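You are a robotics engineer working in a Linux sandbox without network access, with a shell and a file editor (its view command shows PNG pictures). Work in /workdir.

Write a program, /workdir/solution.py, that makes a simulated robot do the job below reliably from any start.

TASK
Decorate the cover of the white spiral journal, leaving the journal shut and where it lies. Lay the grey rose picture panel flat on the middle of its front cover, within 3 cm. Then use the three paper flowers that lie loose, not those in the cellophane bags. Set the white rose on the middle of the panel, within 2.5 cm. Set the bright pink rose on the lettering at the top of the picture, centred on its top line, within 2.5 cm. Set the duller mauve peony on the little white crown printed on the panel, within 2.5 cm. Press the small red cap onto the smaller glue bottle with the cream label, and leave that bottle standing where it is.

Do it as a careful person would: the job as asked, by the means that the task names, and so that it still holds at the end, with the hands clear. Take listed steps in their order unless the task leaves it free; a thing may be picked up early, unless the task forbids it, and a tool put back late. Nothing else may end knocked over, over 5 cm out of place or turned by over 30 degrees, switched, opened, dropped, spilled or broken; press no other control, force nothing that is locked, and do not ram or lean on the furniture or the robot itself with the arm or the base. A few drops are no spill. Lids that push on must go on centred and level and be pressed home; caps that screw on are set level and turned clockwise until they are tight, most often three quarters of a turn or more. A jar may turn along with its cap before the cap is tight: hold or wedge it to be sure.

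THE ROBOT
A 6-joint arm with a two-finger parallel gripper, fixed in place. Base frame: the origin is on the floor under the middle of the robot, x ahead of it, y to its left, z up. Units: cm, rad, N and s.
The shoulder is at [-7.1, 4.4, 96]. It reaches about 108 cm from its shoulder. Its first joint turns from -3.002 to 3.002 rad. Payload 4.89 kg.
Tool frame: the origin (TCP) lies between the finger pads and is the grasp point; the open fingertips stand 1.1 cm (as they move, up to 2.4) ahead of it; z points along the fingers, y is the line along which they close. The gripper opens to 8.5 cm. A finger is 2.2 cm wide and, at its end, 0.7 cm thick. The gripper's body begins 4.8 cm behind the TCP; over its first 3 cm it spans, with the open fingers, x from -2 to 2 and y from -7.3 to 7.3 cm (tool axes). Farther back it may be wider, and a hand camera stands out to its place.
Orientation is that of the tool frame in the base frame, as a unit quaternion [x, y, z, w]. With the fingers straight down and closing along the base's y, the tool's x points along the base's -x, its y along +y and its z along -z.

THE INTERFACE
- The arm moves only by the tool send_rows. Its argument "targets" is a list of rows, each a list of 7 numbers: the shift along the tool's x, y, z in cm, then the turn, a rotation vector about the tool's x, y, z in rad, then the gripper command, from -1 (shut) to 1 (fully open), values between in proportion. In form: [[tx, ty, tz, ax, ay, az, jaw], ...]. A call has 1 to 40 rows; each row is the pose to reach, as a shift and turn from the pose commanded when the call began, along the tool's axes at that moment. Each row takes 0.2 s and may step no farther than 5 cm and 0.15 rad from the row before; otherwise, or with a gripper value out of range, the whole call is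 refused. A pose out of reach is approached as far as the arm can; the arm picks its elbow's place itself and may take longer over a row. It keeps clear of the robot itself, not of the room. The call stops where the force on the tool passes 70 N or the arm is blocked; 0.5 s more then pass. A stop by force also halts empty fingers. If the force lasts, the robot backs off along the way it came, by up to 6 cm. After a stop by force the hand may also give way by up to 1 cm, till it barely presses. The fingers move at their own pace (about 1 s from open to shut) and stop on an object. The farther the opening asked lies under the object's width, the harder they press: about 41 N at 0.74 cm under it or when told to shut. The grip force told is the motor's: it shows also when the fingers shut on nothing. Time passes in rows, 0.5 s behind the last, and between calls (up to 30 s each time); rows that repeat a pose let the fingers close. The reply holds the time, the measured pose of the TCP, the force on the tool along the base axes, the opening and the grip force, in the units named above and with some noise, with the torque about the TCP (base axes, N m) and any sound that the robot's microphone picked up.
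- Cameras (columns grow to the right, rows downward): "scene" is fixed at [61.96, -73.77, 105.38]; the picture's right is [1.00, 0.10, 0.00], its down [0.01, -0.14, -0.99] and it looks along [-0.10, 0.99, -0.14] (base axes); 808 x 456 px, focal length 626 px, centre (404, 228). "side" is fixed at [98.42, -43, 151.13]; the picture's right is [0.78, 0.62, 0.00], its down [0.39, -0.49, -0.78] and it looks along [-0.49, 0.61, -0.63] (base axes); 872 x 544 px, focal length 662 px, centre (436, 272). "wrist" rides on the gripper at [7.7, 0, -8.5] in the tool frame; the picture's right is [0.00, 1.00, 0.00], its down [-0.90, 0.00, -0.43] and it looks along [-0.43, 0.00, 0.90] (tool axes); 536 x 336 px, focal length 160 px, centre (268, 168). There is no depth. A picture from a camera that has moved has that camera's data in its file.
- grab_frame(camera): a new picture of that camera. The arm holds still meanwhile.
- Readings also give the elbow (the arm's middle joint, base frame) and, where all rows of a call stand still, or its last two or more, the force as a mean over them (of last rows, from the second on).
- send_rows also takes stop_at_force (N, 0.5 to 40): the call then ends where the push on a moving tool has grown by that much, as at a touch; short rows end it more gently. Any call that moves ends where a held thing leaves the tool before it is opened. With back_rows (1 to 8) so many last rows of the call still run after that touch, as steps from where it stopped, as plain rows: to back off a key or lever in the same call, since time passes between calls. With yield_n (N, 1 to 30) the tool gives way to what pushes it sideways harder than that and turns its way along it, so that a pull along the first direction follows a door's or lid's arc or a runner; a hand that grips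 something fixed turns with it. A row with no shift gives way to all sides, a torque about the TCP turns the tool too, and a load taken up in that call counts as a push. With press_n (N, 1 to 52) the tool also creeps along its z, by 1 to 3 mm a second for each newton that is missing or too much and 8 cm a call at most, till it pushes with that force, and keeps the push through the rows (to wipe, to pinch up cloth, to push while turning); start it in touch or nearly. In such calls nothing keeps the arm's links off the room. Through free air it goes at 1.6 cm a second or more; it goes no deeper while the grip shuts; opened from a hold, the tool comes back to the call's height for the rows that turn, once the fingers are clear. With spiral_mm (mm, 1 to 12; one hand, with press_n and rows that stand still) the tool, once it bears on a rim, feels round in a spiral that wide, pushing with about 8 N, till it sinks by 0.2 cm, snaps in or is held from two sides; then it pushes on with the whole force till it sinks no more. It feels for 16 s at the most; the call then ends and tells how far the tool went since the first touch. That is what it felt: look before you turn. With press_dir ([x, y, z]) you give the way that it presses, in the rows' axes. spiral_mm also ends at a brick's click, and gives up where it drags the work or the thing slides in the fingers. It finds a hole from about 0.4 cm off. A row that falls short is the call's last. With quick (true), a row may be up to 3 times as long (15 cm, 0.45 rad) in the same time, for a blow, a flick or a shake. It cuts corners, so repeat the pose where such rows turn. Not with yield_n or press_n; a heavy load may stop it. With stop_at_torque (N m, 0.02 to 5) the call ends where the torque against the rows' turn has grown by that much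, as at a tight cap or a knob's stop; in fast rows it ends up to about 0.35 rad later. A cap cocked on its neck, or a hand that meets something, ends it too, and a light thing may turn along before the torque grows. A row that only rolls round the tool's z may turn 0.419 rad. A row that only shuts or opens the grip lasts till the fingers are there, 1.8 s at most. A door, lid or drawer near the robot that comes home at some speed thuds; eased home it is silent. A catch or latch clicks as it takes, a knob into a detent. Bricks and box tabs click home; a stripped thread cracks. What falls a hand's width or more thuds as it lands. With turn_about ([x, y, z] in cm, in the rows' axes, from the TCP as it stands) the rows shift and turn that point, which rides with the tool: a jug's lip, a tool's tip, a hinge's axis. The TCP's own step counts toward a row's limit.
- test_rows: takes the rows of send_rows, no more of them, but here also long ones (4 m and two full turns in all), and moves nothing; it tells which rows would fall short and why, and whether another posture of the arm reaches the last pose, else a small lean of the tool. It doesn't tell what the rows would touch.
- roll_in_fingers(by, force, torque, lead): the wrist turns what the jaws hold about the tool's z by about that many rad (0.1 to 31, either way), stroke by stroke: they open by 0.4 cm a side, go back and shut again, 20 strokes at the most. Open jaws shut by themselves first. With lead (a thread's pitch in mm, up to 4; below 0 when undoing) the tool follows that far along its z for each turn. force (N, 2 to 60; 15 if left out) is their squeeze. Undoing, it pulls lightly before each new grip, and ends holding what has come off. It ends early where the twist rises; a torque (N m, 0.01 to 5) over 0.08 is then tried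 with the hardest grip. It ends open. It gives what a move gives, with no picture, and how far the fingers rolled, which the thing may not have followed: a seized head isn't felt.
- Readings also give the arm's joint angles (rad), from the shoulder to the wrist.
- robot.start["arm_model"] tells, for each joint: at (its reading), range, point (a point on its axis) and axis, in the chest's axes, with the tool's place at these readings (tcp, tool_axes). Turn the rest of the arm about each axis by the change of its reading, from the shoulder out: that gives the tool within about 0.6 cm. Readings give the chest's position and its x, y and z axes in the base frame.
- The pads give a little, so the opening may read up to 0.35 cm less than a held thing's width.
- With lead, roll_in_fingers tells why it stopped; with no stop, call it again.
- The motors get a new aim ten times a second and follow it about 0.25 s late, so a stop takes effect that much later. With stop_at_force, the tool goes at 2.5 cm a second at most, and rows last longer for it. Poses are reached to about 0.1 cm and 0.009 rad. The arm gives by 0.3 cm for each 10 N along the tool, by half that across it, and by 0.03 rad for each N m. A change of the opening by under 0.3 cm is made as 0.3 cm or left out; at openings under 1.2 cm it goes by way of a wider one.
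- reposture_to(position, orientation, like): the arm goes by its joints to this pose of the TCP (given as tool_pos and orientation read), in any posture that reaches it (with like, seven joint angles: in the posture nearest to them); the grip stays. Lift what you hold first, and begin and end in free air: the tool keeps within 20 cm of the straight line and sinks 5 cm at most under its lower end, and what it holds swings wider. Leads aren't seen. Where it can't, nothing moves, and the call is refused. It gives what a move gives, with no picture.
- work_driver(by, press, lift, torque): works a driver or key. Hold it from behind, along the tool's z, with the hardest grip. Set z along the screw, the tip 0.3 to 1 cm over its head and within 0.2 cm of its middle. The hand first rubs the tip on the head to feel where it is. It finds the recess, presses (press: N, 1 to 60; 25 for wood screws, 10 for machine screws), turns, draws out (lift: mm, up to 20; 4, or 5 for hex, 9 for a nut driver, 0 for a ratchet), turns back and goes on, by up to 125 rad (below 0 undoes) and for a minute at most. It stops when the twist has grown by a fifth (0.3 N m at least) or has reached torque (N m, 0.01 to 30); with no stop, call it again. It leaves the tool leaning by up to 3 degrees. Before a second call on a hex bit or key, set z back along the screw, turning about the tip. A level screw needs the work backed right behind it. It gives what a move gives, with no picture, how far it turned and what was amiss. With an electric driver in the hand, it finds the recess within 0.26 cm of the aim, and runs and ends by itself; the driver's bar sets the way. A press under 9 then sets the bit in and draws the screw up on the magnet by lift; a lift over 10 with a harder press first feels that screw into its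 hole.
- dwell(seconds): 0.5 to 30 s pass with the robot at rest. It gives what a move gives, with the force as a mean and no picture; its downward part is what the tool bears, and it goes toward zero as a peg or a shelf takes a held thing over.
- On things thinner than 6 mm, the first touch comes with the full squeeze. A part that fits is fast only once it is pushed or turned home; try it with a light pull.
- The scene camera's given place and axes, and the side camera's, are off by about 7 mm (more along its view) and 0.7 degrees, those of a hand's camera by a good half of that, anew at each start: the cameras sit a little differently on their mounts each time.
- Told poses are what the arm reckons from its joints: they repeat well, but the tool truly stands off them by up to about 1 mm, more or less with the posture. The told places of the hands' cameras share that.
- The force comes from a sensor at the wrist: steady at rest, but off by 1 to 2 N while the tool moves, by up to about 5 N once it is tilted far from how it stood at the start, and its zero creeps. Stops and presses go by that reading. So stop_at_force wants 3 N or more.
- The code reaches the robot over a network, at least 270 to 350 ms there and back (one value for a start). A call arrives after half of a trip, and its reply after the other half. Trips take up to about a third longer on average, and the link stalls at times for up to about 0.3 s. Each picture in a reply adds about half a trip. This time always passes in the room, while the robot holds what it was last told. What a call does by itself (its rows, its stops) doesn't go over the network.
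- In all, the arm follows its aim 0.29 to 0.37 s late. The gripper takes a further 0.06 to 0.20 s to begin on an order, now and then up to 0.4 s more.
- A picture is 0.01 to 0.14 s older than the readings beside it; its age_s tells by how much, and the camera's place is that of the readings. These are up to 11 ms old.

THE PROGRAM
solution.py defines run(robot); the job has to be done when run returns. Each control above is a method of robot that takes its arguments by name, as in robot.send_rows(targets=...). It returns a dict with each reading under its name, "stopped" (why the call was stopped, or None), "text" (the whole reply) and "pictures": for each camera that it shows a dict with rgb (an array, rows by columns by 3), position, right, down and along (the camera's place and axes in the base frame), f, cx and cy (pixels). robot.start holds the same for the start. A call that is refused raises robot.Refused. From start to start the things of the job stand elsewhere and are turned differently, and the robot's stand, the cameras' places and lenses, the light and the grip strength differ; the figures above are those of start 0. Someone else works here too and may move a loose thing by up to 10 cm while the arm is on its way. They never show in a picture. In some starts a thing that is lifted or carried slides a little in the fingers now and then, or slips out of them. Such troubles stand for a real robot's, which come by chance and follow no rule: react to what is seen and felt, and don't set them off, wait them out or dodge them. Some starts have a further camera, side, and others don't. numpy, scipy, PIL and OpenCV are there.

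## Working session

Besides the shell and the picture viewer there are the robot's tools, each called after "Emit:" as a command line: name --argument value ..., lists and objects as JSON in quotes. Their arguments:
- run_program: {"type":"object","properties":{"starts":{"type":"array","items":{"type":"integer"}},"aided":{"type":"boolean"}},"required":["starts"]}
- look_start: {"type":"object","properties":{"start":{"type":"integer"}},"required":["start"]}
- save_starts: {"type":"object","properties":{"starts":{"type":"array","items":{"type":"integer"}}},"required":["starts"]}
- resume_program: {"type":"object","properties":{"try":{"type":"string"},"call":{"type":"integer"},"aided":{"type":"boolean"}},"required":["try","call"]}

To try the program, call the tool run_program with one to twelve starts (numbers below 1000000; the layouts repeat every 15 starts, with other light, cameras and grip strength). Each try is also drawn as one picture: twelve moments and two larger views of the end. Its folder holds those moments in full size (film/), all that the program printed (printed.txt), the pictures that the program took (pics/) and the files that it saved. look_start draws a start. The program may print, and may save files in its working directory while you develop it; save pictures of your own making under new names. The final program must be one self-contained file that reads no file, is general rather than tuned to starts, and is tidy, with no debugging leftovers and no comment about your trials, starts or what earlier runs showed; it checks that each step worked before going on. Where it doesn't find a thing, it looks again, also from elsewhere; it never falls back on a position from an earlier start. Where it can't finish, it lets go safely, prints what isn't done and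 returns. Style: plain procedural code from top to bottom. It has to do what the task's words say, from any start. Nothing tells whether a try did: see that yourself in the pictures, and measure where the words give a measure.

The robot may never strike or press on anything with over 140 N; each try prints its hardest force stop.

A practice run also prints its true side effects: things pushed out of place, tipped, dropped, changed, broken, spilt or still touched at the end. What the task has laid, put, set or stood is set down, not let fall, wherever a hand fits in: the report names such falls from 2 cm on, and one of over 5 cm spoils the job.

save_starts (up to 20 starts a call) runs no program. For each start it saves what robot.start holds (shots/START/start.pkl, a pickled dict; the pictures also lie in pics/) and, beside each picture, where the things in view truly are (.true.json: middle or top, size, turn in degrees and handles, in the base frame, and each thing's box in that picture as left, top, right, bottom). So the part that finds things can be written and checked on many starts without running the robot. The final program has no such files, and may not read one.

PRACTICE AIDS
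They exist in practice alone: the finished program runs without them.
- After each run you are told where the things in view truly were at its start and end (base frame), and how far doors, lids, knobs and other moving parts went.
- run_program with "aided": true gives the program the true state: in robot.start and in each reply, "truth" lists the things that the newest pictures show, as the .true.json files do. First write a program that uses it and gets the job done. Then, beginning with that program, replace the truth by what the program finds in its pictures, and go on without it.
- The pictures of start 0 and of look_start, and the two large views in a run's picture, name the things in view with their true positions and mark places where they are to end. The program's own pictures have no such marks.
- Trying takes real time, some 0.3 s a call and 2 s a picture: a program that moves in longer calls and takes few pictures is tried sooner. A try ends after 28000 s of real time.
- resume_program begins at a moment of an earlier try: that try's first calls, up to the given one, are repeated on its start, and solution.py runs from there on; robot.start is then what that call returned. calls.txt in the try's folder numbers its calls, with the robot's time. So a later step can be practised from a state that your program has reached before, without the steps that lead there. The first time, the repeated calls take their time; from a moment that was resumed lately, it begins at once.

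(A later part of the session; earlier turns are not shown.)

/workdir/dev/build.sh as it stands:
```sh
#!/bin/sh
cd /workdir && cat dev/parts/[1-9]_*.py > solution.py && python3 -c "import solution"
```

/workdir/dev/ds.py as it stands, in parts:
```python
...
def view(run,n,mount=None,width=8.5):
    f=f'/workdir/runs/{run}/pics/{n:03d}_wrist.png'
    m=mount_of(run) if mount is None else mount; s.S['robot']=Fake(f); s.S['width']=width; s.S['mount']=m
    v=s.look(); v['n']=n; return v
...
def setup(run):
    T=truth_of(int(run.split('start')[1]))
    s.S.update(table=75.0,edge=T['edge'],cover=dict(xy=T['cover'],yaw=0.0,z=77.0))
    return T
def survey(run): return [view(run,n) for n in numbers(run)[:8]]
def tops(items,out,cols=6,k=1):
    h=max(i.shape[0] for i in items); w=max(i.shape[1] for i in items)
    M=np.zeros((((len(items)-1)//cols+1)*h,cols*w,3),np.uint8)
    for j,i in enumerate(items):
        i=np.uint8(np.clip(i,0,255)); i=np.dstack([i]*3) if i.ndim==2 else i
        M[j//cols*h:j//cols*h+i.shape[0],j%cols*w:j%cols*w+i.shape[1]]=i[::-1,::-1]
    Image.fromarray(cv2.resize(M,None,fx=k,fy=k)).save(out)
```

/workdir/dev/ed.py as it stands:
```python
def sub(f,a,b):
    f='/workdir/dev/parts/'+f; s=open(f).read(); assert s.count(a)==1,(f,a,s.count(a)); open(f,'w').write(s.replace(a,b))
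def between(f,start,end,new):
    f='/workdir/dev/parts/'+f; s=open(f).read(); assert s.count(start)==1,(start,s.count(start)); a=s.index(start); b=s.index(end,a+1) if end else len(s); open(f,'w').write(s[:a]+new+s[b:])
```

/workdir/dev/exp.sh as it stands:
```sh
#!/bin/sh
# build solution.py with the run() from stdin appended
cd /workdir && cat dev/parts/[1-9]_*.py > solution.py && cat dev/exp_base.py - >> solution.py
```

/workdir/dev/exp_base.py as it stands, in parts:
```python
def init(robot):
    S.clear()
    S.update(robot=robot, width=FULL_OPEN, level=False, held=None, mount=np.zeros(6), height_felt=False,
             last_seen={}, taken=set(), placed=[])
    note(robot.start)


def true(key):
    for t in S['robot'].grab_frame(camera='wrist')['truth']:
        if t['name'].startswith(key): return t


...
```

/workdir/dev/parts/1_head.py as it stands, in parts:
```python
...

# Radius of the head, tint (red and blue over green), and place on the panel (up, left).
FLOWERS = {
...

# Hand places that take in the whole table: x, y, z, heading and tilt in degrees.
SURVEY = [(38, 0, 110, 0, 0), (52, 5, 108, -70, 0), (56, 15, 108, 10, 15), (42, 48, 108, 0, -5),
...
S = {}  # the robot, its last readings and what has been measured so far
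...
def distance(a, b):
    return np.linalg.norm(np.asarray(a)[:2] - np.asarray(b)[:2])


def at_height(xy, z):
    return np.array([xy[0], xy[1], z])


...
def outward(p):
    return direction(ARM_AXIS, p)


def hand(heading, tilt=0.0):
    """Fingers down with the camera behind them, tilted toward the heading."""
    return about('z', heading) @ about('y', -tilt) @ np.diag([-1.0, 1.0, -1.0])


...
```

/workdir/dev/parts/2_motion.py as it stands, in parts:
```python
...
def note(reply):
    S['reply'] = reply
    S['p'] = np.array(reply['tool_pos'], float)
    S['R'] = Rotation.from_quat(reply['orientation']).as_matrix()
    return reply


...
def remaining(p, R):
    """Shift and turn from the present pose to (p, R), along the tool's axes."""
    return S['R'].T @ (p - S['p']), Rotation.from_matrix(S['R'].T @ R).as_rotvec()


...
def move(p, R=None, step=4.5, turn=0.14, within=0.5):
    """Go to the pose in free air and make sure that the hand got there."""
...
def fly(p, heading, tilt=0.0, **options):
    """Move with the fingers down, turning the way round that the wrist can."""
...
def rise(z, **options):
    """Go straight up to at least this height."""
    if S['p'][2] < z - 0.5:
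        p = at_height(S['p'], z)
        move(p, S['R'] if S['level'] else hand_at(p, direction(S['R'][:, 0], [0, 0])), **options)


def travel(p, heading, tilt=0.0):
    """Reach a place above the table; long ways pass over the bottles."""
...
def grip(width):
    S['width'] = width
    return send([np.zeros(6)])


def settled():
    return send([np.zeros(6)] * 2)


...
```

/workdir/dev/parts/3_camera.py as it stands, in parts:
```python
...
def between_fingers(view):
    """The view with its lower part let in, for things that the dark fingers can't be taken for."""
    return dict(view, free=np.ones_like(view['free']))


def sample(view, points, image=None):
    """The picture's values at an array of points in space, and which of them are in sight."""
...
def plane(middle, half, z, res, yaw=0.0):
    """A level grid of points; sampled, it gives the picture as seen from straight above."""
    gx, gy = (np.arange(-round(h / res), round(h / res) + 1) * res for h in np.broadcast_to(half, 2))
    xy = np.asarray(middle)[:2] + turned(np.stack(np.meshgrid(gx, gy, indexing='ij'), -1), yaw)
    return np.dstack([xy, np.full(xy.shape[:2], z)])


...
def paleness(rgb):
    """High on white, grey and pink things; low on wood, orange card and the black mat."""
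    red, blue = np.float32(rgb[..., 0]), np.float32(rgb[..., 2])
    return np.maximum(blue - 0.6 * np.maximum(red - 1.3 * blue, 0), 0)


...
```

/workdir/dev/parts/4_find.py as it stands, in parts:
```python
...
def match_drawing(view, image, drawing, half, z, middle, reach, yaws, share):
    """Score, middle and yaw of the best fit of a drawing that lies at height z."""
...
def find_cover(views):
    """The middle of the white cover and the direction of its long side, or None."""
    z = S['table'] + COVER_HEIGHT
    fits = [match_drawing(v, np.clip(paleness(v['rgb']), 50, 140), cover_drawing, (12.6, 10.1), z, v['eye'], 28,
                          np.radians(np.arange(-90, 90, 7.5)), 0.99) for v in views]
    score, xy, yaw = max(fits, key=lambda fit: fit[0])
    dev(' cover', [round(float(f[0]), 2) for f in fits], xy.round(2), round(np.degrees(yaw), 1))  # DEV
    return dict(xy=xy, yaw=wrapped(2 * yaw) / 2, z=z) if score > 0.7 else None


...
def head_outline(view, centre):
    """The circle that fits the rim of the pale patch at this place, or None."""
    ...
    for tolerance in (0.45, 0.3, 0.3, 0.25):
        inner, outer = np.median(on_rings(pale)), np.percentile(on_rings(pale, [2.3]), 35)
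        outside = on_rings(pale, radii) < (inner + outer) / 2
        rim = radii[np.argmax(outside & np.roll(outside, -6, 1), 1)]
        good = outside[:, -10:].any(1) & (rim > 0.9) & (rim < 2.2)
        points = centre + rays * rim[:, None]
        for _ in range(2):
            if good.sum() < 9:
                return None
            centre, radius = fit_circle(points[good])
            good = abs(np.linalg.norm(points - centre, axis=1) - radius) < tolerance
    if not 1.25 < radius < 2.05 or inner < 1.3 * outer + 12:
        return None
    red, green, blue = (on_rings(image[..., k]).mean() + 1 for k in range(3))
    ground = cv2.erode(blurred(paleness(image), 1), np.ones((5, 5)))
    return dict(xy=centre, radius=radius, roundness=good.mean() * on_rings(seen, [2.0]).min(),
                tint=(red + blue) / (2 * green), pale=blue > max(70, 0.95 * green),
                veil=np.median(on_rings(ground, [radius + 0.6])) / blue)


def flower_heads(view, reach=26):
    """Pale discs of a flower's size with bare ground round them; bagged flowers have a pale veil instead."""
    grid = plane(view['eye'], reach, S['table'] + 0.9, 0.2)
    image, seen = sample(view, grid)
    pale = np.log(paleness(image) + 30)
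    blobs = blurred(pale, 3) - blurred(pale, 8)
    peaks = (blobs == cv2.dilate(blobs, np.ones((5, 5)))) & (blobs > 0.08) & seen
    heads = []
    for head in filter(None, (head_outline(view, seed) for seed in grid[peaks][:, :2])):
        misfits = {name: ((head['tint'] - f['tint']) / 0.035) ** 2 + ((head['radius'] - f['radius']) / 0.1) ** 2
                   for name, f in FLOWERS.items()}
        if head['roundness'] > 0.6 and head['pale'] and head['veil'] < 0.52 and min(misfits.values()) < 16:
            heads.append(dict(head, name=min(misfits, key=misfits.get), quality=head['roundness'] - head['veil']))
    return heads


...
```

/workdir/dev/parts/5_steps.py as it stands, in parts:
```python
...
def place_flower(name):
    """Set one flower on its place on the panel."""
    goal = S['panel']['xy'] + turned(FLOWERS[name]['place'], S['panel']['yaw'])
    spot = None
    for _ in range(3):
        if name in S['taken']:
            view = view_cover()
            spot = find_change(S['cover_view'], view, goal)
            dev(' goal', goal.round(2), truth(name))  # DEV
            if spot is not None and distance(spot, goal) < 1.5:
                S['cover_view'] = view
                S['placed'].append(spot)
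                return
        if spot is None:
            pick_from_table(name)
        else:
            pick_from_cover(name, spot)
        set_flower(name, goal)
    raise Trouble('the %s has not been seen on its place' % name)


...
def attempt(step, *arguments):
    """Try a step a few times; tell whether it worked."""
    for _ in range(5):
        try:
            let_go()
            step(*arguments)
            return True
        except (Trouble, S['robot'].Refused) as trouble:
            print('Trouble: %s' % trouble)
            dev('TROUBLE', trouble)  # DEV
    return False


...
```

```bash
cd /workdir/runs; grep -H -i -E "cap" 015_*/dev.txt 016_*/dev.txt 017_*/dev.txt | grep -v "cap \[" | cut -c1-190 | head -70
```

```text
017_start17/dev.txt:  437  cap at [44.03610026 -5.00340389 75.45358527] TRUE [44.0, -5.0, 76.4] yaw -90.0 tilt 0 foot 75.0
017_start17/dev.txt:  519  capped None TRUE [44.0, -5.1, 76.4] yaw -97.0 tilt 0 foot 75.0 TRUE [30.9, -14.9, 80.6] yaw -172.0 tilt 0 foot 75.0
017_start17/dev.txt:  533  cap at [44.0051752  -5.09274218 75.47859302] TRUE [44.0, -5.1, 76.4] yaw -97.0 tilt 0 foot 75.0
017_start17/dev.txt:  614  capped None TRUE [44.0, -5.2, 76.4] yaw -98.0 tilt 0 foot 75.0 TRUE [30.9, -14.9, 80.6] yaw -172.0 tilt 0 foot 75.0
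017_start17/dev.txt:  628  cap at [43.97402387 -5.23959334 75.5452005 ] TRUE [44.0, -5.2, 76.4] yaw -98.0 tilt 0 foot 75.0
017_start17/dev.txt:  714  capped None TRUE [43.8, -5.3, 76.4] yaw -98.0 tilt 0 foot 75.0 TRUE [30.9, -14.9, 80.6] yaw -172.0 tilt 0 foot 75.0
017_start17/dev.txt:  728  cap at [43.82300445 -5.27853679 75.54005352] TRUE [43.8, -5.3, 76.4] yaw -98.0 tilt 0 foot 75.0
017_start17/dev.txt:  810  capped None TRUE [43.8, -5.2, 76.4] yaw -97.0 tilt 0 foot 75.0 TRUE [30.9, -14.9, 80.6] yaw -172.0 tilt 0 foot 75.0
017_start17/dev.txt:  824  cap at [43.84508822 -5.23488712 75.43227113] TRUE [43.8, -5.2, 76.4] yaw -97.0 tilt 0 foot 75.0
017_start18/dev.txt:  479  cap at [48.93167958  0.07632175 75.46865095] TRUE [49.0, 0.0, 76.4] yaw -90.0 tilt 0 foot 75.0
017_start18/dev.txt:  565  capped None TRUE [48.9, 0.1, 76.4] yaw -90.0 tilt 0 foot 75.0 TRUE [33.7, 17.9, 80.6] yaw -131.0 tilt 0 foot 75.0
017_start18/dev.txt:  581  cap at [48.84787018  0.21369908 75.38473668] TRUE [48.9, 0.1, 76.4] yaw -90.0 tilt 0 foot 75.0
017_start18/dev.txt:  610 TROUBLE the cap is not in the fingers
017_start18/dev.txt:  628  capped None TRUE [37.9, 12.9, 76.4] yaw -121.0 tilt 0 foot 75.0 TRUE [33.7, 17.9, 80.6] yaw -131.0 tilt 0 foot 75.0
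017_start18/dev.txt:  645  cap at [37.76676245 12.96964241 75.69494469] TRUE [37.9, 12.9, 76.4] yaw -121.0 tilt 0 foot 75.0
017_start18/dev.txt:  741  capped None TRUE [37.9, 12.9, 76.4] yaw -127.0 tilt 0 foot 75.0 TRUE [33.7, 17.9, 80.6] yaw -131.0 tilt 0 foot 75.0
017_start18/dev.txt:  756  cap at [37.79534939 12.98201551 75.66289326] TRUE [37.9, 12.9, 76.4] yaw -127.0 tilt 0 foot 75.0
017_start18/dev.txt:  853  capped None TRUE [37.9, 13.0, 76.4] yaw -142.0 tilt 0 foot 75.0 TRUE [33.7, 17.9, 80.6] yaw -131.0 tilt 0 foot 75.0
017_start18/dev.txt:  869  cap at [37.85989736 13.04398205 75.75241758] TRUE [37.9, 13.0, 76.4] yaw -142.0 tilt 0 foot 75.0
017_start19/dev.txt:  492  cap at [49.02056121 -5.00199537 75.36167092] TRUE [49.0, -5.0, 76.4] yaw -90.0 tilt 0 foot 75.0
017_start19/dev.txt:  578  capped None TRUE [49.0, -5.1, 76.4] yaw -97.0 tilt 0 foot 75.0 TRUE [52.8, 13.9, 80.6] yaw 124.0 tilt 0 foot 75.0
017_start19/dev.txt:  594  cap at [49.01182511 -5.04151953 75.29928332] TRUE [49.0, -5.1, 76.4] yaw -97.0 tilt 0 foot 75.0
017_start19/dev.txt:  650  capped None TRUE [49.0, -5.0, 76.4] yaw -97.0 tilt 0 foot 75.0 TRUE [52.8, 13.9, 80.6] yaw 124.0 tilt 0 foot 75.0
017_start19/dev.txt:  666  cap at [49.00908041 -5.04067129 75.37582343] TRUE [49.0, -5.0, 76.4] yaw -97.0 tilt 0 foot 75.0
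017_start19/dev.txt:  684 TROUBLE the cap is not in the fingers
017_start19/dev.txt:  702  capped None TRUE [49.0, -5.1, 76.4] yaw -97.0 tilt 0 foot 75.0 TRUE [52.8, 13.9, 80.6] yaw 124.0 tilt 0 foot 75.0
017_start19/dev.txt:  718  cap at [48.98174096 -5.05285563 75.33202859] TRUE [49.0, -5.1, 76.4] yaw -97.0 tilt 0 foot 75.0
017_start19/dev.txt:  774  capped None TRUE [49.0, -5.2, 76.4] yaw -97.0 tilt 0 foot 75.0 TRUE [52.8, 13.9, 80.6] yaw 124.0 tilt 0 foot 75.0
017_start19/dev.txt:  789  cap at [48.95181462 -5.16090108 75.36249771] TRUE [49.0, -5.2, 76.4] yaw -97.0 tilt 0 foot 75.0
017_start19/dev.txt:  810 TROUBLE the cap is not in the fingers
017_start20/dev.txt:  441  cap at [43.96157664 -5.05435652 75.57078962] TRUE [44.0, -5.0, 76.4] yaw -90.0 tilt 0 foot 75.0
017_start20/dev.txt:  530  capped None TRUE [43.9, -5.0, 76.4] yaw -88.0 tilt 0 foot 75.0 TRUE [47.9, 2.6, 80.6] yaw 63.0 tilt 0 foot 75.0
017_start20/dev.txt:  546  cap at [43.8702017  -5.06445839 75.63781489] TRUE [43.9, -5.0, 76.4] yaw -88.0 tilt 0 foot 75.0
017_start20/dev.txt:  636  capped None TRUE [44.0, -5.1, 76.4] yaw -85.0 tilt 0 foot 75.0 TRUE [47.9, 2.6, 80.6] yaw 63.0 tilt 0 foot 75.0
017_start20/dev.txt:  651  cap at [43.95558572 -5.1198895  75.6283864 ] TRUE [44.0, -5.1, 76.4] yaw -85.0 tilt 0 foot 75.0
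017_start20/dev.txt:  712  capped None TRUE [44.0, -5.1, 76.4] yaw -84.0 tilt 0 foot 75.0 TRUE [47.9, 2.6, 80.6] yaw 63.0 tilt 0 foot 75.0
017_start20/dev.txt:  728  cap at [44.02009627 -5.15047746 75.62231805] TRUE [44.0, -5.1, 76.4] yaw -84.0 tilt 0 foot 75.0
017_start20/dev.txt:  816  capped None TRUE [44.1, -5.1, 76.4] yaw -85.0 tilt 0 foot 75.0 TRUE [47.9, 2.6, 80.6] yaw 63.0 tilt 0 foot 75.0
017_start20/dev.txt:  832  cap at [44.04553255 -5.12041788 75.57192999] TRUE [44.1, -5.1, 76.4] yaw -85.0 tilt 0 foot 75.0grep: 015_*/dev.txt: No such file or directory
grep: 016_*/dev.txt: No such file or directory
```

```bash
cd /workdir/runs; ls 017_start18 034_start4; ls 034_start4/pics | tail -40 | tr '\n' ' '; grep -n -E "^ *[0-9]+.*grab" 034_start4/calls.txt | awk '{print}' | sed -n '50,75p' | cut -c1-120; cat ../dev/mont.py ../dev/pics.py | head -60
```

```text
017_start18:
calls.txt
dev.txt
film
film.png
pics
printed.txt
solution.py

034_start4:
calls.txt
dev.txt
film
film.png
pics
printed.txt
solution.py
381_wrist.json 381_wrist.png 387_wrist.json 387_wrist.png 389_wrist.json 389_wrist.png 390_wrist.json 390_wrist.png 392_wrist.json 392_wrist.png 397_wrist.json 397_wrist.png 401_wrist.json 401_wrist.png 402_wrist.json 402_wrist.png 405_wrist.json 405_wrist.png 407_wrist.json 407_wrist.png 410_wrist.json 410_wrist.png 412_wrist.json 412_wrist.png 413_wrist.json 413_wrist.png 417_wrist.json 417_wrist.png 418_wrist.json 418_wrist.png 420_wrist.json 420_wrist.png 426_wrist.json 426_wrist.png 428_wrist.json 428_wrist.png 429_wrist.json 429_wrist.png 430_wrist.json 430_wrist.png 188:188 309.2 s grab_frame
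192:192 314.1 s grab_frame
194:194 316.3 s grab_frame
198:198 321.2 s grab_frame
206:206 334.5 s grab_frame
207:207 335.1 s grab_frame
212:212 345.1 s grab_frame
215:215 350.5 s grab_frame
217:217 352.5 s grab_frame
218:218 353.1 s grab_frame
234:234 376.0 s grab_frame
236:236 378.2 s grab_frame
240:240 383.1 s grab_frame
249:249 396.8 s grab_frame
263:263 420.8 s grab_frame
264:264 421.4 s grab_frame
267:267 426.0 s grab_frame
269:269 430.0 s grab_frame
273:273 436.0 s grab_frame
276:276 439.7 s grab_frame
282:282 450.9 s grab_frame
283:283 451.5 s grab_frame
286:286 456.3 s grab_frame
288:288 460.3 s grab_frame
291:291 465.1 s grab_frame
294:294 468.8 s grab_frame
import sys,glob
from PIL import Image, ImageDraw
def mont(files,out,cols=3,scale=1.0,crop=None):
    ims=[Image.open(f).convert('RGB') for f in files]
    if crop: ims=[i.crop(crop) for i in ims]
    ims=[i.resize((int(i.width*scale),int(i.height*scale)),Image.LANCZOS) for i in ims]
    w=max(i.width for i in ims);h=max(i.height for i in ims)
    M=Image.new('RGB',(cols*w,((len(ims)+cols-1)//cols)*h))
    for k,i in enumerate(ims):
        ImageDraw.Draw(i).text((3,3),files[k].split('/')[-1],fill=(255,255,0))
        M.paste(i,((k%cols)*w,(k//cols)*h))
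    M.save(out)
if __name__=='__main__':
    mont(sys.argv[4:],sys.argv[1],int(sys.argv[2]),float(sys.argv[3]))
import glob,json,sys,numpy as np
def listing(run):
    out=[]
    for f in sorted(glob.glob(f'/workdir/runs/{run}/pics/*_wrist.png')):
        c=json.load(open(f[:-4]+'.json')); out.append((f,np.array(c['position']),np.array(c['along'])))
    return out
if __name__=='__main__':
    print(' | '.join('%s %.0f,%.0f,%.0f'%(f.split('/')[-1][:-10],*p) for f,p,a in listing(sys.argv[1])))
```

```bash
cd /workdir/dev; python3 pics.py 034_start4 | tr '|' '\n' | grep -E " (7[0-9]|8[0-9]),(2[5-9]|3[0-3]),(8[0-9]|9[0-9])" | tail -14 | tr '\n' ' '
```

```text
 252 77,33,86   253 77,33,86   271 77,33,87   273 77,33,91   277 77,33,91   312 78,29,99   315 74,28,89   331 78,29,99   335 74,28,89   337 74,28,86   338 74,28,86   355 74,28,86   357 74,28,91   361 74,28,91  
```

```bash
cd /workdir/dev; P=../runs/034_start4/pics; python3 mont.py ../view/m.png 2 1.3 $P/312_wrist.png $P/315_wrist.png $P/335_wrist.png $P/337_wrist.png
```

```text
(no output)
```

View /workdir/view/m.png

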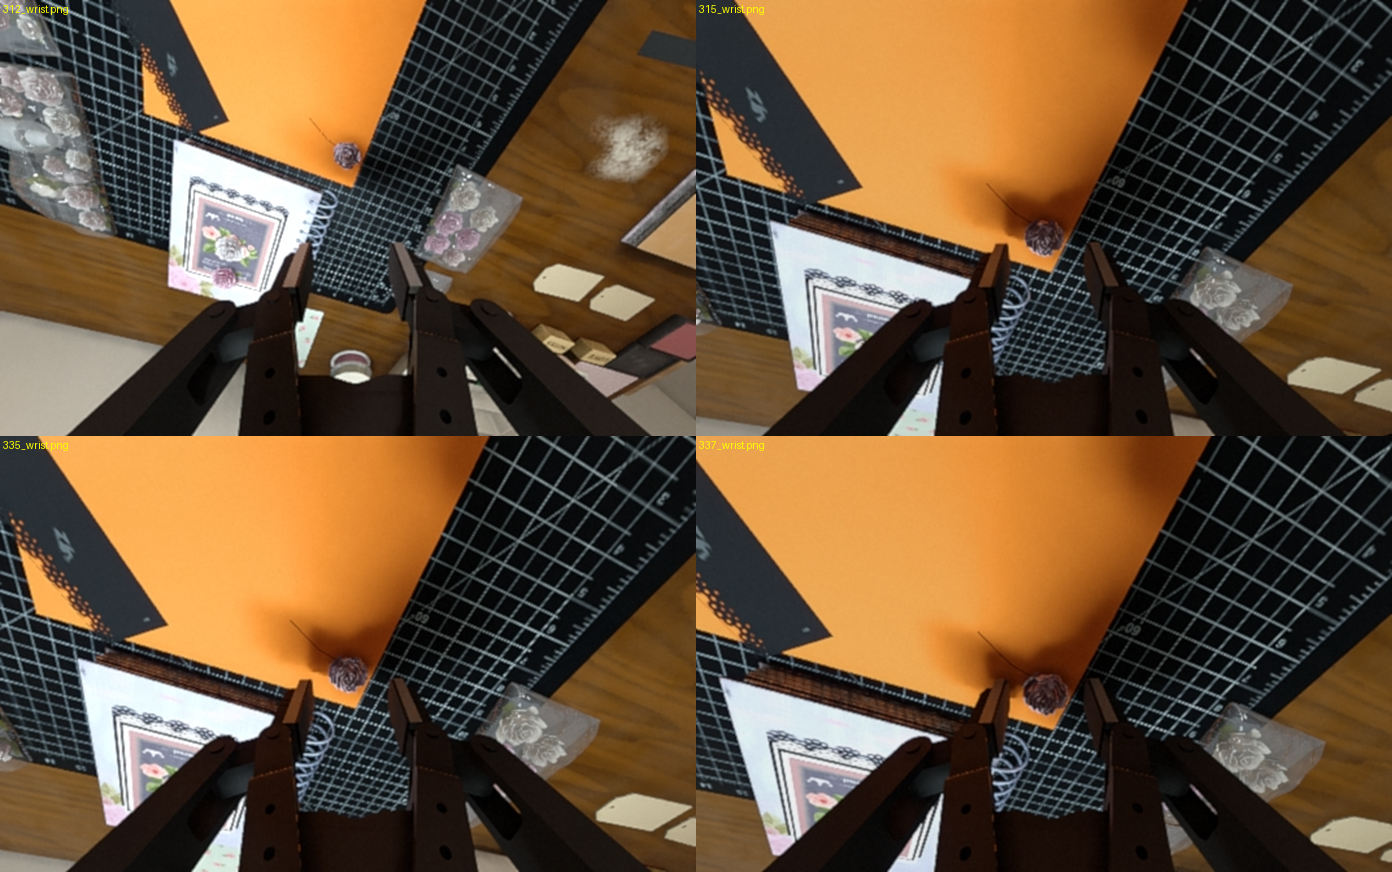

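```bash
cd /workdir/dev; cat ds.py | head -50; grep " cal " ../runs/034_start4/dev.txt
```

```text
"""offline data: views of a run with the run's own calibration"""
import sys,glob,json,re,pickle,os
sys.path.insert(0,'/workdir'); sys.path.insert(0,'/workdir/dev')
import numpy as np,cv2
from PIL import Image
from scipy.spatial.transform import Rotation
import solution as s
s.dev=lambda *a: None
def truth_of(start):
    T={}
    for f in glob.glob(f'/workdir/shots/{start%15}/pics/*.true.json'):
        for t in json.load(open(f))['things']: T[t['name']]=t
    g=lambda k:[t for n,t in T.items() if n.startswith(k)][0]
    out={}
    for name,k in {'panel':'rose picture','white rose':'full-blown white','pink rose':'full-blown pink','mauve peony':'paper peony','cap':'red nozzle','bottle':'paper glue'}.items():
        try: out[name]=np.array(g(k)['centre'][:2])
        except IndexError: out[name]=None
    out['mauve peony']=out['mauve peony']+[0,1.85]
    out['cover']=np.array(g('front of the white')['top'][:2])+[0,0.85]
    out['edge']=23.0 if out['cover'][0]<93 else 28.0
    return out
def mount_of(run):
    f=f'/workdir/dev/mounts/{run}.npy'
    if not os.path.exists(f):
        os.makedirs('/workdir/dev/mounts',exist_ok=True)
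        s.S['survey']=[view(run,n,np.zeros(6)) for n in numbers(run)[:8]]; s.S['table']=75.0
        s.S['pairs']=s.pair_features(s.S['survey']); s.calibrate(75.02); np.save(f,s.S['mount']); s.S['table']=75.0
    return np.load(f)
class Fake:
    def __init__(s,f): s.f=f
    def grab_frame(s,camera):
        c=json.load(open(s.f[:-4]+'.json')); c['rgb']=np.array(Image.open(s.f).convert('RGB')); return {'pictures':{'wrist':c}}
def view(run,n,mount=None,width=8.5):
    f=f'/workdir/runs/{run}/pics/{n:03d}_wrist.png'
    m=mount_of(run) if mount is None else mount; s.S['robot']=Fake(f); s.S['width']=width; s.S['mount']=m
    v=s.look(); v['n']=n; return v
def numbers(run): return sorted(int(os.path.basename(f).split('_')[0]) for f in glob.glob(f'/workdir/runs/{run}/pics/*_wrist.png'))[1:]
def setup(run):
    T=truth_of(int(run.split('start')[1]))
    s.S.update(table=75.0,edge=T['edge'],cover=dict(xy=T['cover'],yaw=0.0,z=77.0))
    return T
def survey(run): return [view(run,n) for n in numbers(run)[:8]]
def tops(items,out,cols=6,k=1):
    h=max(i.shape[0] for i in items); w=max(i.shape[1] for i in items)
    M=np.zeros((((len(items)-1)//cols+1)*h,cols*w,3),np.uint8)
    for j,i in enumerate(items):
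        i=np.uint8(np.clip(i,0,255)); i=np.dstack([i]*3) if i.ndim==2 else i
        M[j//cols*h:j//cols*h+i.shape[0],j%cols*w:j%cols*w+i.shape[1]]=i[::-1,::-1]
    Image.fromarray(cv2.resize(M,None,fx=k,fy=k)).save(out)
   31 cal 775 [-0.21  0.06  0.44] [0.18 0.09 0.23] 75.11 0.057
   68 cal 775 [-0.2  -0.    0.51] [0.15 0.1  0.21] 75.01 0.057
```

```bash
cd /workdir/dev; cat > t9.py <<'E'
from ds import *
import inspect
src=inspect.getsource(s.head_outline).replace("    if not 1.25 < radius","    print('   r %.2f inner %.0f outer %.0f good %.2f'%(radius,inner,outer,good.mean()),centre.round(2))\n    if not 1.25 < radius").replace("                return None","                print('few'); return None")
exec(src,s.__dict__)
run='034_start4'; setup(run)
ims=[]
for n in (312,315,331,335,337):
    v=s.between_fingers(view(run,n,width=4.5)); print(n); s.head_outline(v,np.array([81.47,30.7]))
    im=s.sample(v,s.plane([81.47,30.7],4,75.9,0.1))[0]; ims+=[im,np.dstack([s.paleness(im)*2]*3)]
tops(ims,'../view/m.png',cols=4,k=3)
E
python3 t9.py
```

```text
312
   r 1.32 inner 101 outer 0 good 0.94 [81.4  30.46]
315
   r 1.18 inner 67 outer 0 good 0.94 [81.99 30.65]
331
   r 1.35 inner 102 outer 0 good 1.00 [81.37 30.52]
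335
   r 1.35 inner 72 outer 0 good 0.84 [81.79 30.66]
337
   r 1.55 inner 27 outer 0 good 0.66 [81.74 30.72]
```

View /workdir/view/m.png

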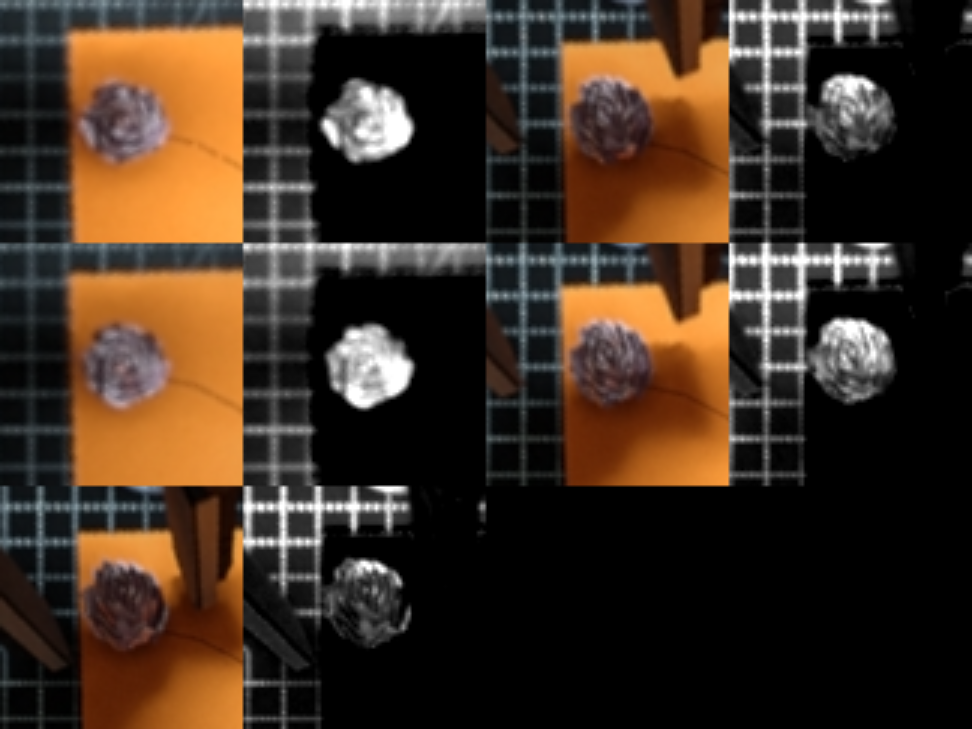

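```bash
cd /workdir/dev && python3 - <<'E'
from ed import *
sub('4_find.py',"    if not 1.25 < radius < 2.05 or inner < 1.3 * outer + 12:","    if not 1.0 < radius < 2.05 or inner < 1.3 * outer + 8:")
sub('4_find.py',"""        if head['roundness'] > 0.6 and head['pale'] and head['veil'] < 0.52 and min(misfits.values()) < 16:
""","""        clear = head['radius'] > 1.25 and head['roundness'] > 0.6 and head['pale'] and head['veil'] < 0.52
        if clear and min(misfits.values()) < 16:
""")
between('1_head.py',"# Radius of the head","# Hand places","""# Radius of the head, tint (red and blue over green), place on the panel (up, left) and the miss allowed there.
FLOWERS = {
    'white rose': dict(radius=1.70, tint=1.02, place=(0.3, 0.0), slack=1.5),
    'pink rose': dict(radius=1.68, tint=1.23, place=(4.9, 0.0), slack=1.4),
    'mauve peony': dict(radius=1.50, tint=1.11, place=(-3.35, -2.4), slack=1.0),
}

""")
sub('5_steps.py',"distance(spot, goal) < 1.5:\n                S['cover_view']","distance(spot, goal) < FLOWERS[name]['slack']:\n                S['cover_view']")
sub('5_steps.py',"    for _ in range(5):\n        try:","    for _ in range(7):\n        try:")
E
sh build.sh; cat t5.py | head -30
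```

```text
from ds import *
import time
runs=sys.argv[1:] or ['016_start16','017_start17','017_start18','017_start19','017_start20']+['015_start%d'%k for k in (2,3,4,5,7,8,9,12,13,14)]
def one(run):
    T=setup(run); V=survey(run) if run[:3]!='015' else [view(run,n) for n in numbers(run)]; t=time.time(); out=run[4:]
    log=[]; s.dev=lambda *a: log.append(a)
    c=s.find_cover(V); out+=' cover %s %s'%(max(log[-1][1]),c and (np.round(c['xy']-T['cover'],1),round(np.degrees(c['yaw']))))
    H=[s.flower_heads(v) for v in V]
    for name in s.FLOWERS:
        hit=sum(any(h['name']==name and s.distance(h['xy'],T[name])<1 for h in hs) for hs in H)
        wrong=sum(any(h['name']!=name and s.distance(h['xy'],T[name])<1 for h in hs) for hs in H)
        xy=s.find_flower(V,name)
        out+=' | %s %d/%d %s'%(name[0],hit,wrong,None if xy is None else np.round(xy-T[name],1))
    out+=' false '+str([(h['name'][0],*h['xy'].round().astype(int).tolist(),round(float(h['quality']),1)) for hs in H for h in hs if all(s.distance(h['xy'],T[n])>1 for n in s.FLOWERS)])
    b=s.find_bottle(V); out+=' bot %s %s %s'%(log[-1][0][-4:],None if b is None else np.round(b-T['bottle'],1),log[-1][-1])
    c=s.find_cap(V,75.9); out+=' cap %s'%(None if c is None or T['cap'] is None else np.round(c[:2]-T['cap'],1))
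    out+=' edge %s'%(np.round((s.find_table_edge(V,(50,50)) or 0)-T['edge'],1))
    return out
if __name__=='__main__':
    from multiprocessing import Pool
    cv2.setNumThreads(1)
    for o in Pool(4).map(one,runs): print(o)
```

```bash
cd /workdir/dev; timeout 560 python3 t5.py 034_start1 034_start2 034_start3 034_start4 034_start5 034_start6 018_start18 018_start19 018_start21 018_start22 018_start23 018_start24 016_start16 017_start17 017_start20 2>&1 | cut -c1-330
```

```text
multiprocessing.pool.RemoteTraceback: 
"""
Traceback (most recent call last):
  File "/workdir/dev/t5.py", line 12, in one
    xy=s.find_flower(V,name)
  File "/workdir/solution.py", line 546, in find_flower
    sightings = [[h for h in flower_heads(v) if h['name'] == name and lies_loose(h['xy'])] for v in views]
                                                                      ~~~~~~~~~~^^^^^^^^^
  File "/workdir/solution.py", line 541, in lies_loose
    return xy[0] > S['edge'] and not on_cover(xy) and (S['bottle'] is None or distance(xy, S['bottle']) > 6)
                                                       ~^^^^^^^^^^
KeyError: 'bottle'
"""

The above exception was the direct cause of the following exception:

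Traceback (most recent call last):
  File "/workdir/dev/t5.py", line 22, in <module>
    for o in Pool(4).map(one,runs): print(o)
             ~~~~~~~~~~~^^^^^^^^^^
KeyError: 'bottle'
```

```bash
cd /workdir/dev; sed -i "s/s.S.update(table=75.0,edge=T\['edge'\],/s.S.update(table=75.0,bottle=T['bottle'],edge=T['edge'],/" ds.py; timeout 560 python3 t5.py 034_start1 034_start2 034_start3 034_start4 034_start5 034_start6 018_start18 018_start19 018_start21 018_start22 018_start23 018_start24 016_start16 017_start17 017_start20 2>&1 | cut -c1-330
```

```text
start1 cover 0.76 (array([ 0., -0.]), 0) | w 3/0 [-0. -0.] | p 3/0 [ 0.1 -0.1] | m 4/0 [ 0.1 -0. ] false [('w', 40, 14, 0.7), ('w', 41, 13, 0.6), ('w', 23, 42, 0.5)] bot 0.40 [0.2 0. ] next 0.21 cap None edge 0.2
start2 cover 0.88 (array([-0. ,  0.1]), 0) | w 4/0 [-0.1  0.1] | p 4/0 [-0. -0.] | m 3/0 [-0.  0.] false [('w', 31, -17, 0.6), ('w', 31, -18, 0.7), ('w', 21, 42, 0.6), ('m', 22, 33, 0.5)] bot 0.42 [-0.1 -0.1] next 0.17 cap None edge 0.1
start3 cover 0.74 (array([-0.2, -0. ]), 1) | w 3/0 [-0.1  0. ] | p 2/0 [ 0.  -0.1] | m 3/0 [-0. -0.] false [('w', 34, 20, 0.6), ('w', 34, 20, 0.6), ('w', 22, 43, 0.3), ('w', 28, 13, 0.5)] bot 0.38 [0.3 0.3] next 0.20 cap [ 0. -0.] edge 0.1
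start4 cover 0.78 (array([0. , 0.1]), 0) | w 3/0 [-0.1  0.1] | p 3/0 [0. 0.] | m 4/0 [0.1 0.1] false [('w', 53, 14, 0.9), ('w', 53, 14, 0.9), ('w', 54, 14, 0.7), ('w', 54, 14, 0.8), ('w', 23, 42, 0.3)] bot 0.36 [0.4 0.3] next 0.21 cap [0.  0.1] edge 0.1
start5 cover 0.84 (array([0. , 0.2]), 0) | w 4/0 [-0.1  0.1] | p 4/0 [-0. -0.] | m 2/0 [-0.1  0.1] false [('w', 50, 3, 0.4), ('w', 52, 3, 0.2), ('w', 48, 1, 0.7), ('w', 48, 1, 0.7), ('w', 48, 1, 0.6), ('w', 48, 1, 0.7), ('w', 21, 42, 0.6), ('m', 52, 54, 0.6), ('w', 95, 5, 0.2)] bot 0.39 [ 0.1 -0. ] next 0.20 cap [0. 0.] edge 0.1
start6 cover 0.76 (array([-0. , -0.1]), 0) | w 3/0 [-0. -0.] | p 3/0 [ 0.  -0.1] | m 3/0 [ 0.1 -0.1] false [('w', 23, 43, 0.4)] bot 0.35 [-0.1 -0.2] next 0.21 cap [-0. -0.] edge 0.2
start18 cover 0.76 (array([-0.2,  0. ]), 1) | w 3/0 [-0.2  0.1] | p 2/0 [-0.1  0. ] | m 3/0 [-0.1  0.1] false [('w', 34, 20, 0.7), ('w', 34, 20, 0.6), ('w', 22, 43, 0.3), ('w', 27, 35, 0.6)] bot 0.36 [0.3 0.3] next 0.19 cap [-0.   0.1] edge 0.1
start19 cover 0.81 (array([-0. ,  0.1]), 0) | w 3/0 [-0.1  0.1] | p 3/0 [-0. -0.] | m 4/0 [0. 0.] false [('w', 53, 14, 0.9), ('w', 54, 14, 0.7), ('w', 54, 14, 0.7), ('w', 23, 43, 0.4)] bot 0.38 [ 0.4 -0.1] next 0.22 cap [0.  0.1] edge 0.1
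start21 cover 0.77 (array([-0.1,  0. ]), 0) | w 3/0 [-0.1  0. ] | p 3/0 [-0.1 -0.1] | m 3/0 [-0.   0.1] false [('w', 22, 42, 0.2)] bot 0.39 [-0.5 -0.2] next 0.20 cap [-0.1  0.1] edge 0.0
start22 cover 0.77 (array([-0.,  0.]), 0) | w 3/0 [-0.  0.] | p 3/0 [ 0.1 -0.1] | m 2/0 [0.2 0.1] false [('w', 24, -6, 0.2), ('w', 31, 15, 0.7), ('w', 31, 15, 0.6), ('w', 23, 42, 0.3), ('w', 27, 35, 0.4), ('w', 80, 13, 0.1)] bot 0.34 [ 0.2 -0.4] next 0.24 cap None edge 0.2
start23 cover 0.85 (array([-0.1,  0.1]), 0) | w 3/0 [-0.1  0.1] | p 3/0 [ 0.  -0.1] | m 3/0 [-0. -0.] false [('w', 22, 42, 0.4)] bot 0.33 [-0.3 -0.1] next 0.20 cap None edge 0.1
start24 cover 0.81 (array([-0.1,  0.1]), 0) | w 3/0 [-0.1 -0.1] | p 3/0 [-0.1 -0.2] | m 2/0 [-0.  0.] false [('w', 23, 6, 0.1), ('w', 23, 6, 0.1), ('w', 45, -6, 0.5), ('w', 43, -8, 0.5), ('w', 22, 42, 0.3)] bot 0.44 [-0.1 -0.4] next 0.21 cap None edge 0.1
start16 cover 0.78 (array([-0. ,  0.1]), 0) | w 3/0 [-0.   0.1] | p 3/0 [ 0. -0.] | m 4/0 [0.  0.1] false [('w', 40, 14, 0.7), ('w', 41, 14, 0.6), ('w', 22, 43, 0.2)] bot 0.42 [0.2 0. ] next 0.22 cap None edge 0.2
start17 cover 0.9 (array([0.1, 0.1]), 0) | w 4/0 [-0.   0.1] | p 4/0 [ 0.  -0.1] | m 3/0 [0. 0.] false [] bot 0.37 [-0.1 -0.1] next 0.17 cap None edge 0.1
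start20 cover 0.81 (array([-0.1,  0.1]), 0) | w 4/0 [-0.  0.] | p 4/0 [ 0.  -0.1] | m 2/0 [-0.  -0.1] false [('w', 50, 3, 0.4), ('w', 52, 3, 0.3), ('w', 48, 1, 0.7), ('w', 48, 1, 0.7), ('w', 48, 1, 0.6), ('w', 21, 42, 0.6), ('w', 22, 33, 0.5), ('w', 95, 5, 0.2)] bot 0.41 [ 0.1 -0. ] next 0.19 cap [ 0. -0.] edge 0.1
```

```bash
cd /workdir; grep -h " cover " runs/034*/dev.txt | cut -c1-120; cat dev/exp_base.py; grep -n "hold cap" runs/034_start6/dev.txt; tail -45 runs/034_start6/calls.txt | cut -c1-60 | head -14
```

```text
   32  cover [0.5, 0.65, 0.57, 0.56, 0.58, 0.54, 0.62, 0.76] [95.97 22.01] -0.0
   48  cover [0.82] [96.13 22.04] -0.9
   33  cover [0.49, 0.61, 0.58, 0.49, 0.6, 0.58, 0.88, 0.83] [90.94 22.19] -0.4
   51  cover [0.85] [91.02 22.09] -0.2
   30  cover [0.59, 0.36, 0.54, 0.52, 0.65, 0.54, 0.6, 0.75] [95.69 26.98] 0.8
   45  cover [0.83] [96.07 27.02] -0.8
   31  cover [0.4, 0.77, 0.51, 0.51, 0.57, 0.55, 0.6, 0.78] [95.95 22.15] -0.1
   47  cover [0.84] [96.07 22.15] -0.6
   30  cover [0.42, 0.68, 0.61, 0.52, 0.57, 0.57, 0.85, 0.78] [90.9  22.29] 0.1
   45  cover [0.83] [91.02 22.15] -0.7
   31  cover [0.51, 0.65, 0.51, 0.52, 0.59, 0.55, 0.61, 0.76] [95.84 21.98] -0.2
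   47  cover [0.82] [96.05 21.96] -0.9


def init(robot):
    S.clear()
    S.update(robot=robot, width=FULL_OPEN, level=False, held=None, mount=np.zeros(6), height_felt=False,
             last_seen={}, taken=set(), placed=[])
    note(robot.start)


def true(key):
    for t in S['robot'].grab_frame(camera='wrist')['truth']:
        if t['name'].startswith(key): return t


def true_panel():
    t = true('rose picture')
    return dict(xy=np.array(t['centre'][:2]), yaw=wrapped(np.radians(t['yaw'] + 90)), z=t['centre'][2])

69:  415    hold cap [49.   -5.03 77.81] 1.16 29.7 TRUE [49.0, -5.0, 76.4] yaw -90.0 tilt 0 foot 75.0
70:  420    hold cap [48.99 -5.04 93.84] 1.16 29.6 TRUE [49.0, -5.0, 92.4] yaw -90.0 tilt 0 foot 91.0
73:  442    hold cap [36.11 -0.1  90.6 ] 0.99 29.4 TRUE [36.1, -0.1, 88.9] yaw 148.0 tilt 0 foot 87.5
249 398.5 s send_rows
250 399.8 s send_rows
251 400.1 s grab_frame
252 403.3 s send_rows
253 403.7 s grab_frame
254 404.3 s grab_frame
255 406.7 s send_rows
256 407.9 s send_rows
257 408.2 s grab_frame
258 409.8 s send_rows
259 410.2 s grab_frame
260 412.0 s send_rows
261 413.6 s send_rows
262 415.0 s send_rows
```

```bash
cd /workdir/dev; cat > t10.py <<'E'
from ds import *
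ims=[]
for run in ('034_start4','034_start5','034_start3'):
    T=setup(run); V=survey(run)
    fits=[s.match_drawing(v, np.clip(s.paleness(v['rgb']), 50, 140), s.cover_drawing, (12.6, 10.1), 77, v['eye'], 28, np.radians(np.arange(-90, 90, 7.5)), 0.99) for v in V]
    for k in np.argsort([-f[0] for f in fits])[:4]:
        f=fits[k]; print(run,k,round(f[0],2),f[1].round(1),round(np.degrees(f[2])))
        ims.append(s.sample(V[k],s.plane(f[1],(14,12),77,0.12,f[2]))[0])
tops(ims,'../view/m.png',cols=4,k=1.3)
E
python3 t10.py
```

```text
034_start4 7 0.78 [96.  22.2] 0
034_start4 1 0.77 [94.9 22.2] 1
034_start4 6 0.6 [87.5 43.5] -4
034_start4 4 0.58 [29.7 31.8] 27
034_start5 6 0.84 [91.  22.3] 0
034_start5 7 0.78 [91.  22.1] 0
034_start5 1 0.68 [87. 22.] 90
034_start5 2 0.61 [74.9 -1.4] -3
034_start3 7 0.74 [95.8 27. ] 1
034_start3 4 0.65 [29.9 31.2] 23
034_start3 6 0.6 [87.5 48.1] -4
034_start3 0 0.59 [55.   6.9] -7
```

View /workdir/view/m.png

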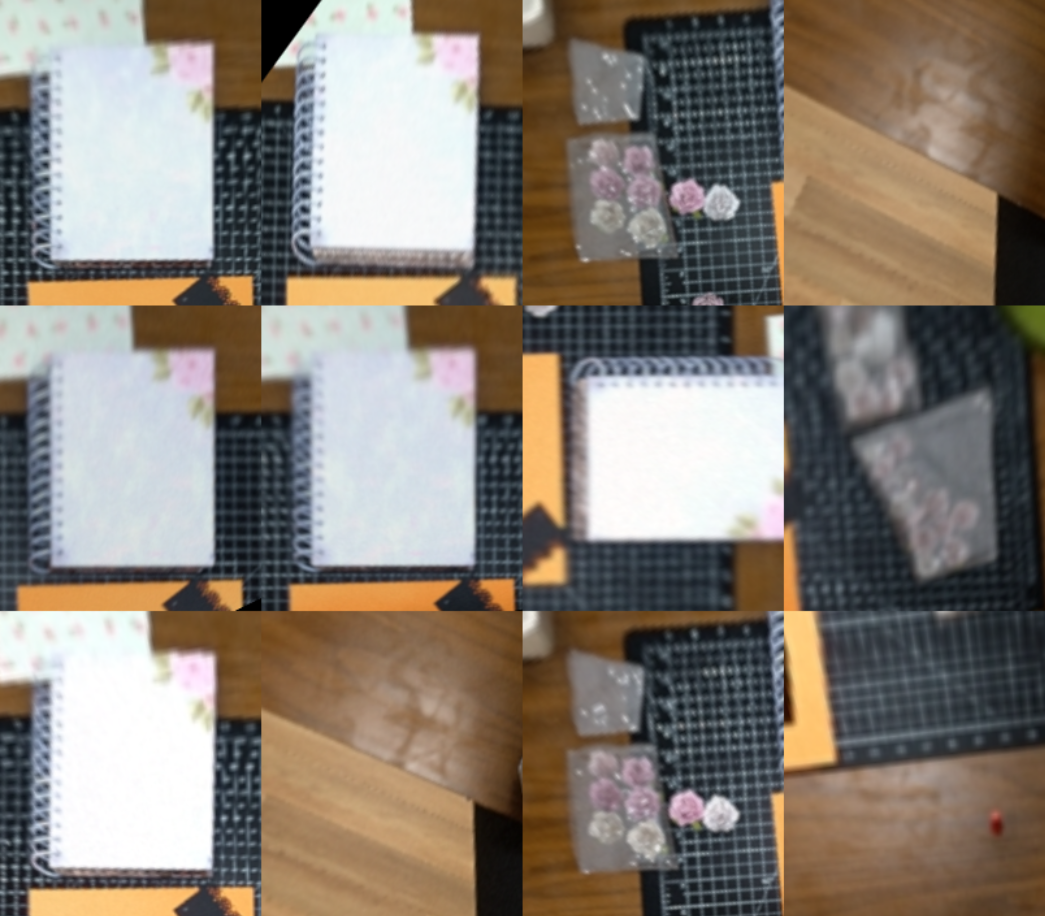

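```bash
cd /workdir/dev; cat > t10.py <<'E'
from ds import *
runs='034_start1 034_start2 034_start3 034_start4 034_start5 034_start6 018_start18 018_start19 018_start21 018_start22 018_start23 018_start24 016_start16 017_start17 017_start20 033_start12 033_start13'.split()
def one(run):
    T=setup(run); V=survey(run); out=run
    for div in (1,7):
        fits=[s.match_drawing(v, np.clip(s.paleness(v['rgb']), 50, 140)/div, s.cover_drawing, (12.6, 10.1), 77, v['eye'], 28, np.radians(np.arange(-90, 90, 7.5)), 0.99) for v in V]
        out+=' | true %s near %.2f false %.2f'%([round(float(f[0]),2) for f in fits if s.distance(f[1],T['cover'])<1.5],max([f[0] for f in fits if 1.5<=s.distance(f[1],T['cover'])<10],default=0),max(f[0] for f in fits if s.distance(f[1],T['cover'])>=10))
    return out
if __name__=='__main__':
    from multiprocessing import Pool
    cv2.setNumThreads(1)
    for o in Pool(4).map(one,runs): print(o)
E
timeout 560 python3 t10.py
```

```text
034_start1 | true [0.61, 0.76] near 0.65 false 0.58 | true [0.61, 0.72] near 0.65 false 0.57
034_start2 | true [0.88, 0.83] near 0.61 false 0.60 | true [0.88, 0.83] near 0.61 false 0.62
034_start3 | true [0.74] near 0.00 false 0.65 | true [0.68] near 0.66 false 0.52
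034_start4 | true [0.77, 0.78] near 0.00 false 0.60 | true [0.75, 0.62, 0.78] near 0.00 false 0.52
034_start5 | true [0.84, 0.78] near 0.68 false 0.61 | true [0.84, 0.78] near 0.68 false 0.58
034_start6 | true [0.61, 0.76] near 0.65 false 0.59 | true [0.61, 0.75] near 0.65 false 0.55
018_start18 | true [0.76] near 0.66 false 0.64 | true [0.73] near 0.66 false 0.52
018_start19 | true [0.62, 0.81] near 0.00 false 0.57 | true [0.62, 0.8] near 0.61 false 0.52
018_start21 | true [0.63, 0.77] near 0.64 false 0.55 | true [0.63, 0.74] near 0.64 false 0.50
018_start22 | true [0.77] near 0.00 false 0.64 | true [0.67, 0.62, 0.69] near 0.00 false 0.62
018_start23 | true [0.85, 0.81] near 0.65 false 0.53 | true [0.85, 0.81] near 0.65 false 0.49
018_start24 | true [0.76, 0.62, 0.81] near 0.00 false 0.58 | true [0.68, 0.62, 0.79] near 0.00 false 0.52
016_start16 | true [0.62, 0.78] near 0.00 false 0.61 | true [0.62, 0.62, 0.76] near 0.00 false 0.57
017_start17 | true [0.9, 0.83] near 0.62 false 0.59 | true [0.9, 0.83] near 0.62 false 0.55
017_start20 | true [0.81, 0.74] near 0.66 false 0.61 | true [0.8, 0.71] near 0.66 false 0.60
033_start12 | true [0.86, 0.79] near 0.65 false 0.60 | true [0.86, 0.79] near 0.65 false 0.55
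033_start13 | true [0.83, 0.76] near 0.64 false 0.61 | true [0.83, 0.73] near 0.62 false 0.61
```

```bash
cd /workdir/dev; python3 - <<'E'
from ed import *
sub('4_find.py',"z=z) if score > 0.7 else None","z=z) if score > 0.67 else None")
E
sh exp.sh <<'E'
def run(robot):
    init(robot); S['table']=75.0
    rng=np.random.default_rng(int(abs(robot.start['tool_pos'][0]*1000)))
    grip(4)
    fly(np.array([50,10,105.]),0)
    for k in range(8):
        fly(np.array([50,-2,100.]),0)
        c=true('red nozzle'); print(k,c and (c['centre'],c.get('tilt')))
        if c is None or c['tilt']>20: break
        xy=np.array(c['centre'][:2]); h=outward(xy)
        travel(at_height(xy,81.3),h); move(at_height(xy,77.8),hand(h),step=2,within=0.08); grip(1.7); grip(0)
        rise(93.8,step=3)
        goal=at_height([48,-5]+(14 if k%2 else -14)*np.array([0.15,1])*(-1 if xy[1]>-5 else 1)*(1 if k%2 else -1),93.8)
        shift,spin=remaining(goal,S['R']); n=max(int(np.linalg.norm(shift)/3)+1,2)
        rows=[[*(shift*j/n),0,0,0,-0.1] for j in range(1,n+1)]
        S['width']=4
        note(robot.send_rows(targets=[[float(v) for v in r] for r in rows])); print(S['p'],S['reply']['text'][:0], S['reply']['stopped'])
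        grip(4); settled()
E
```

```text
(no output)
```

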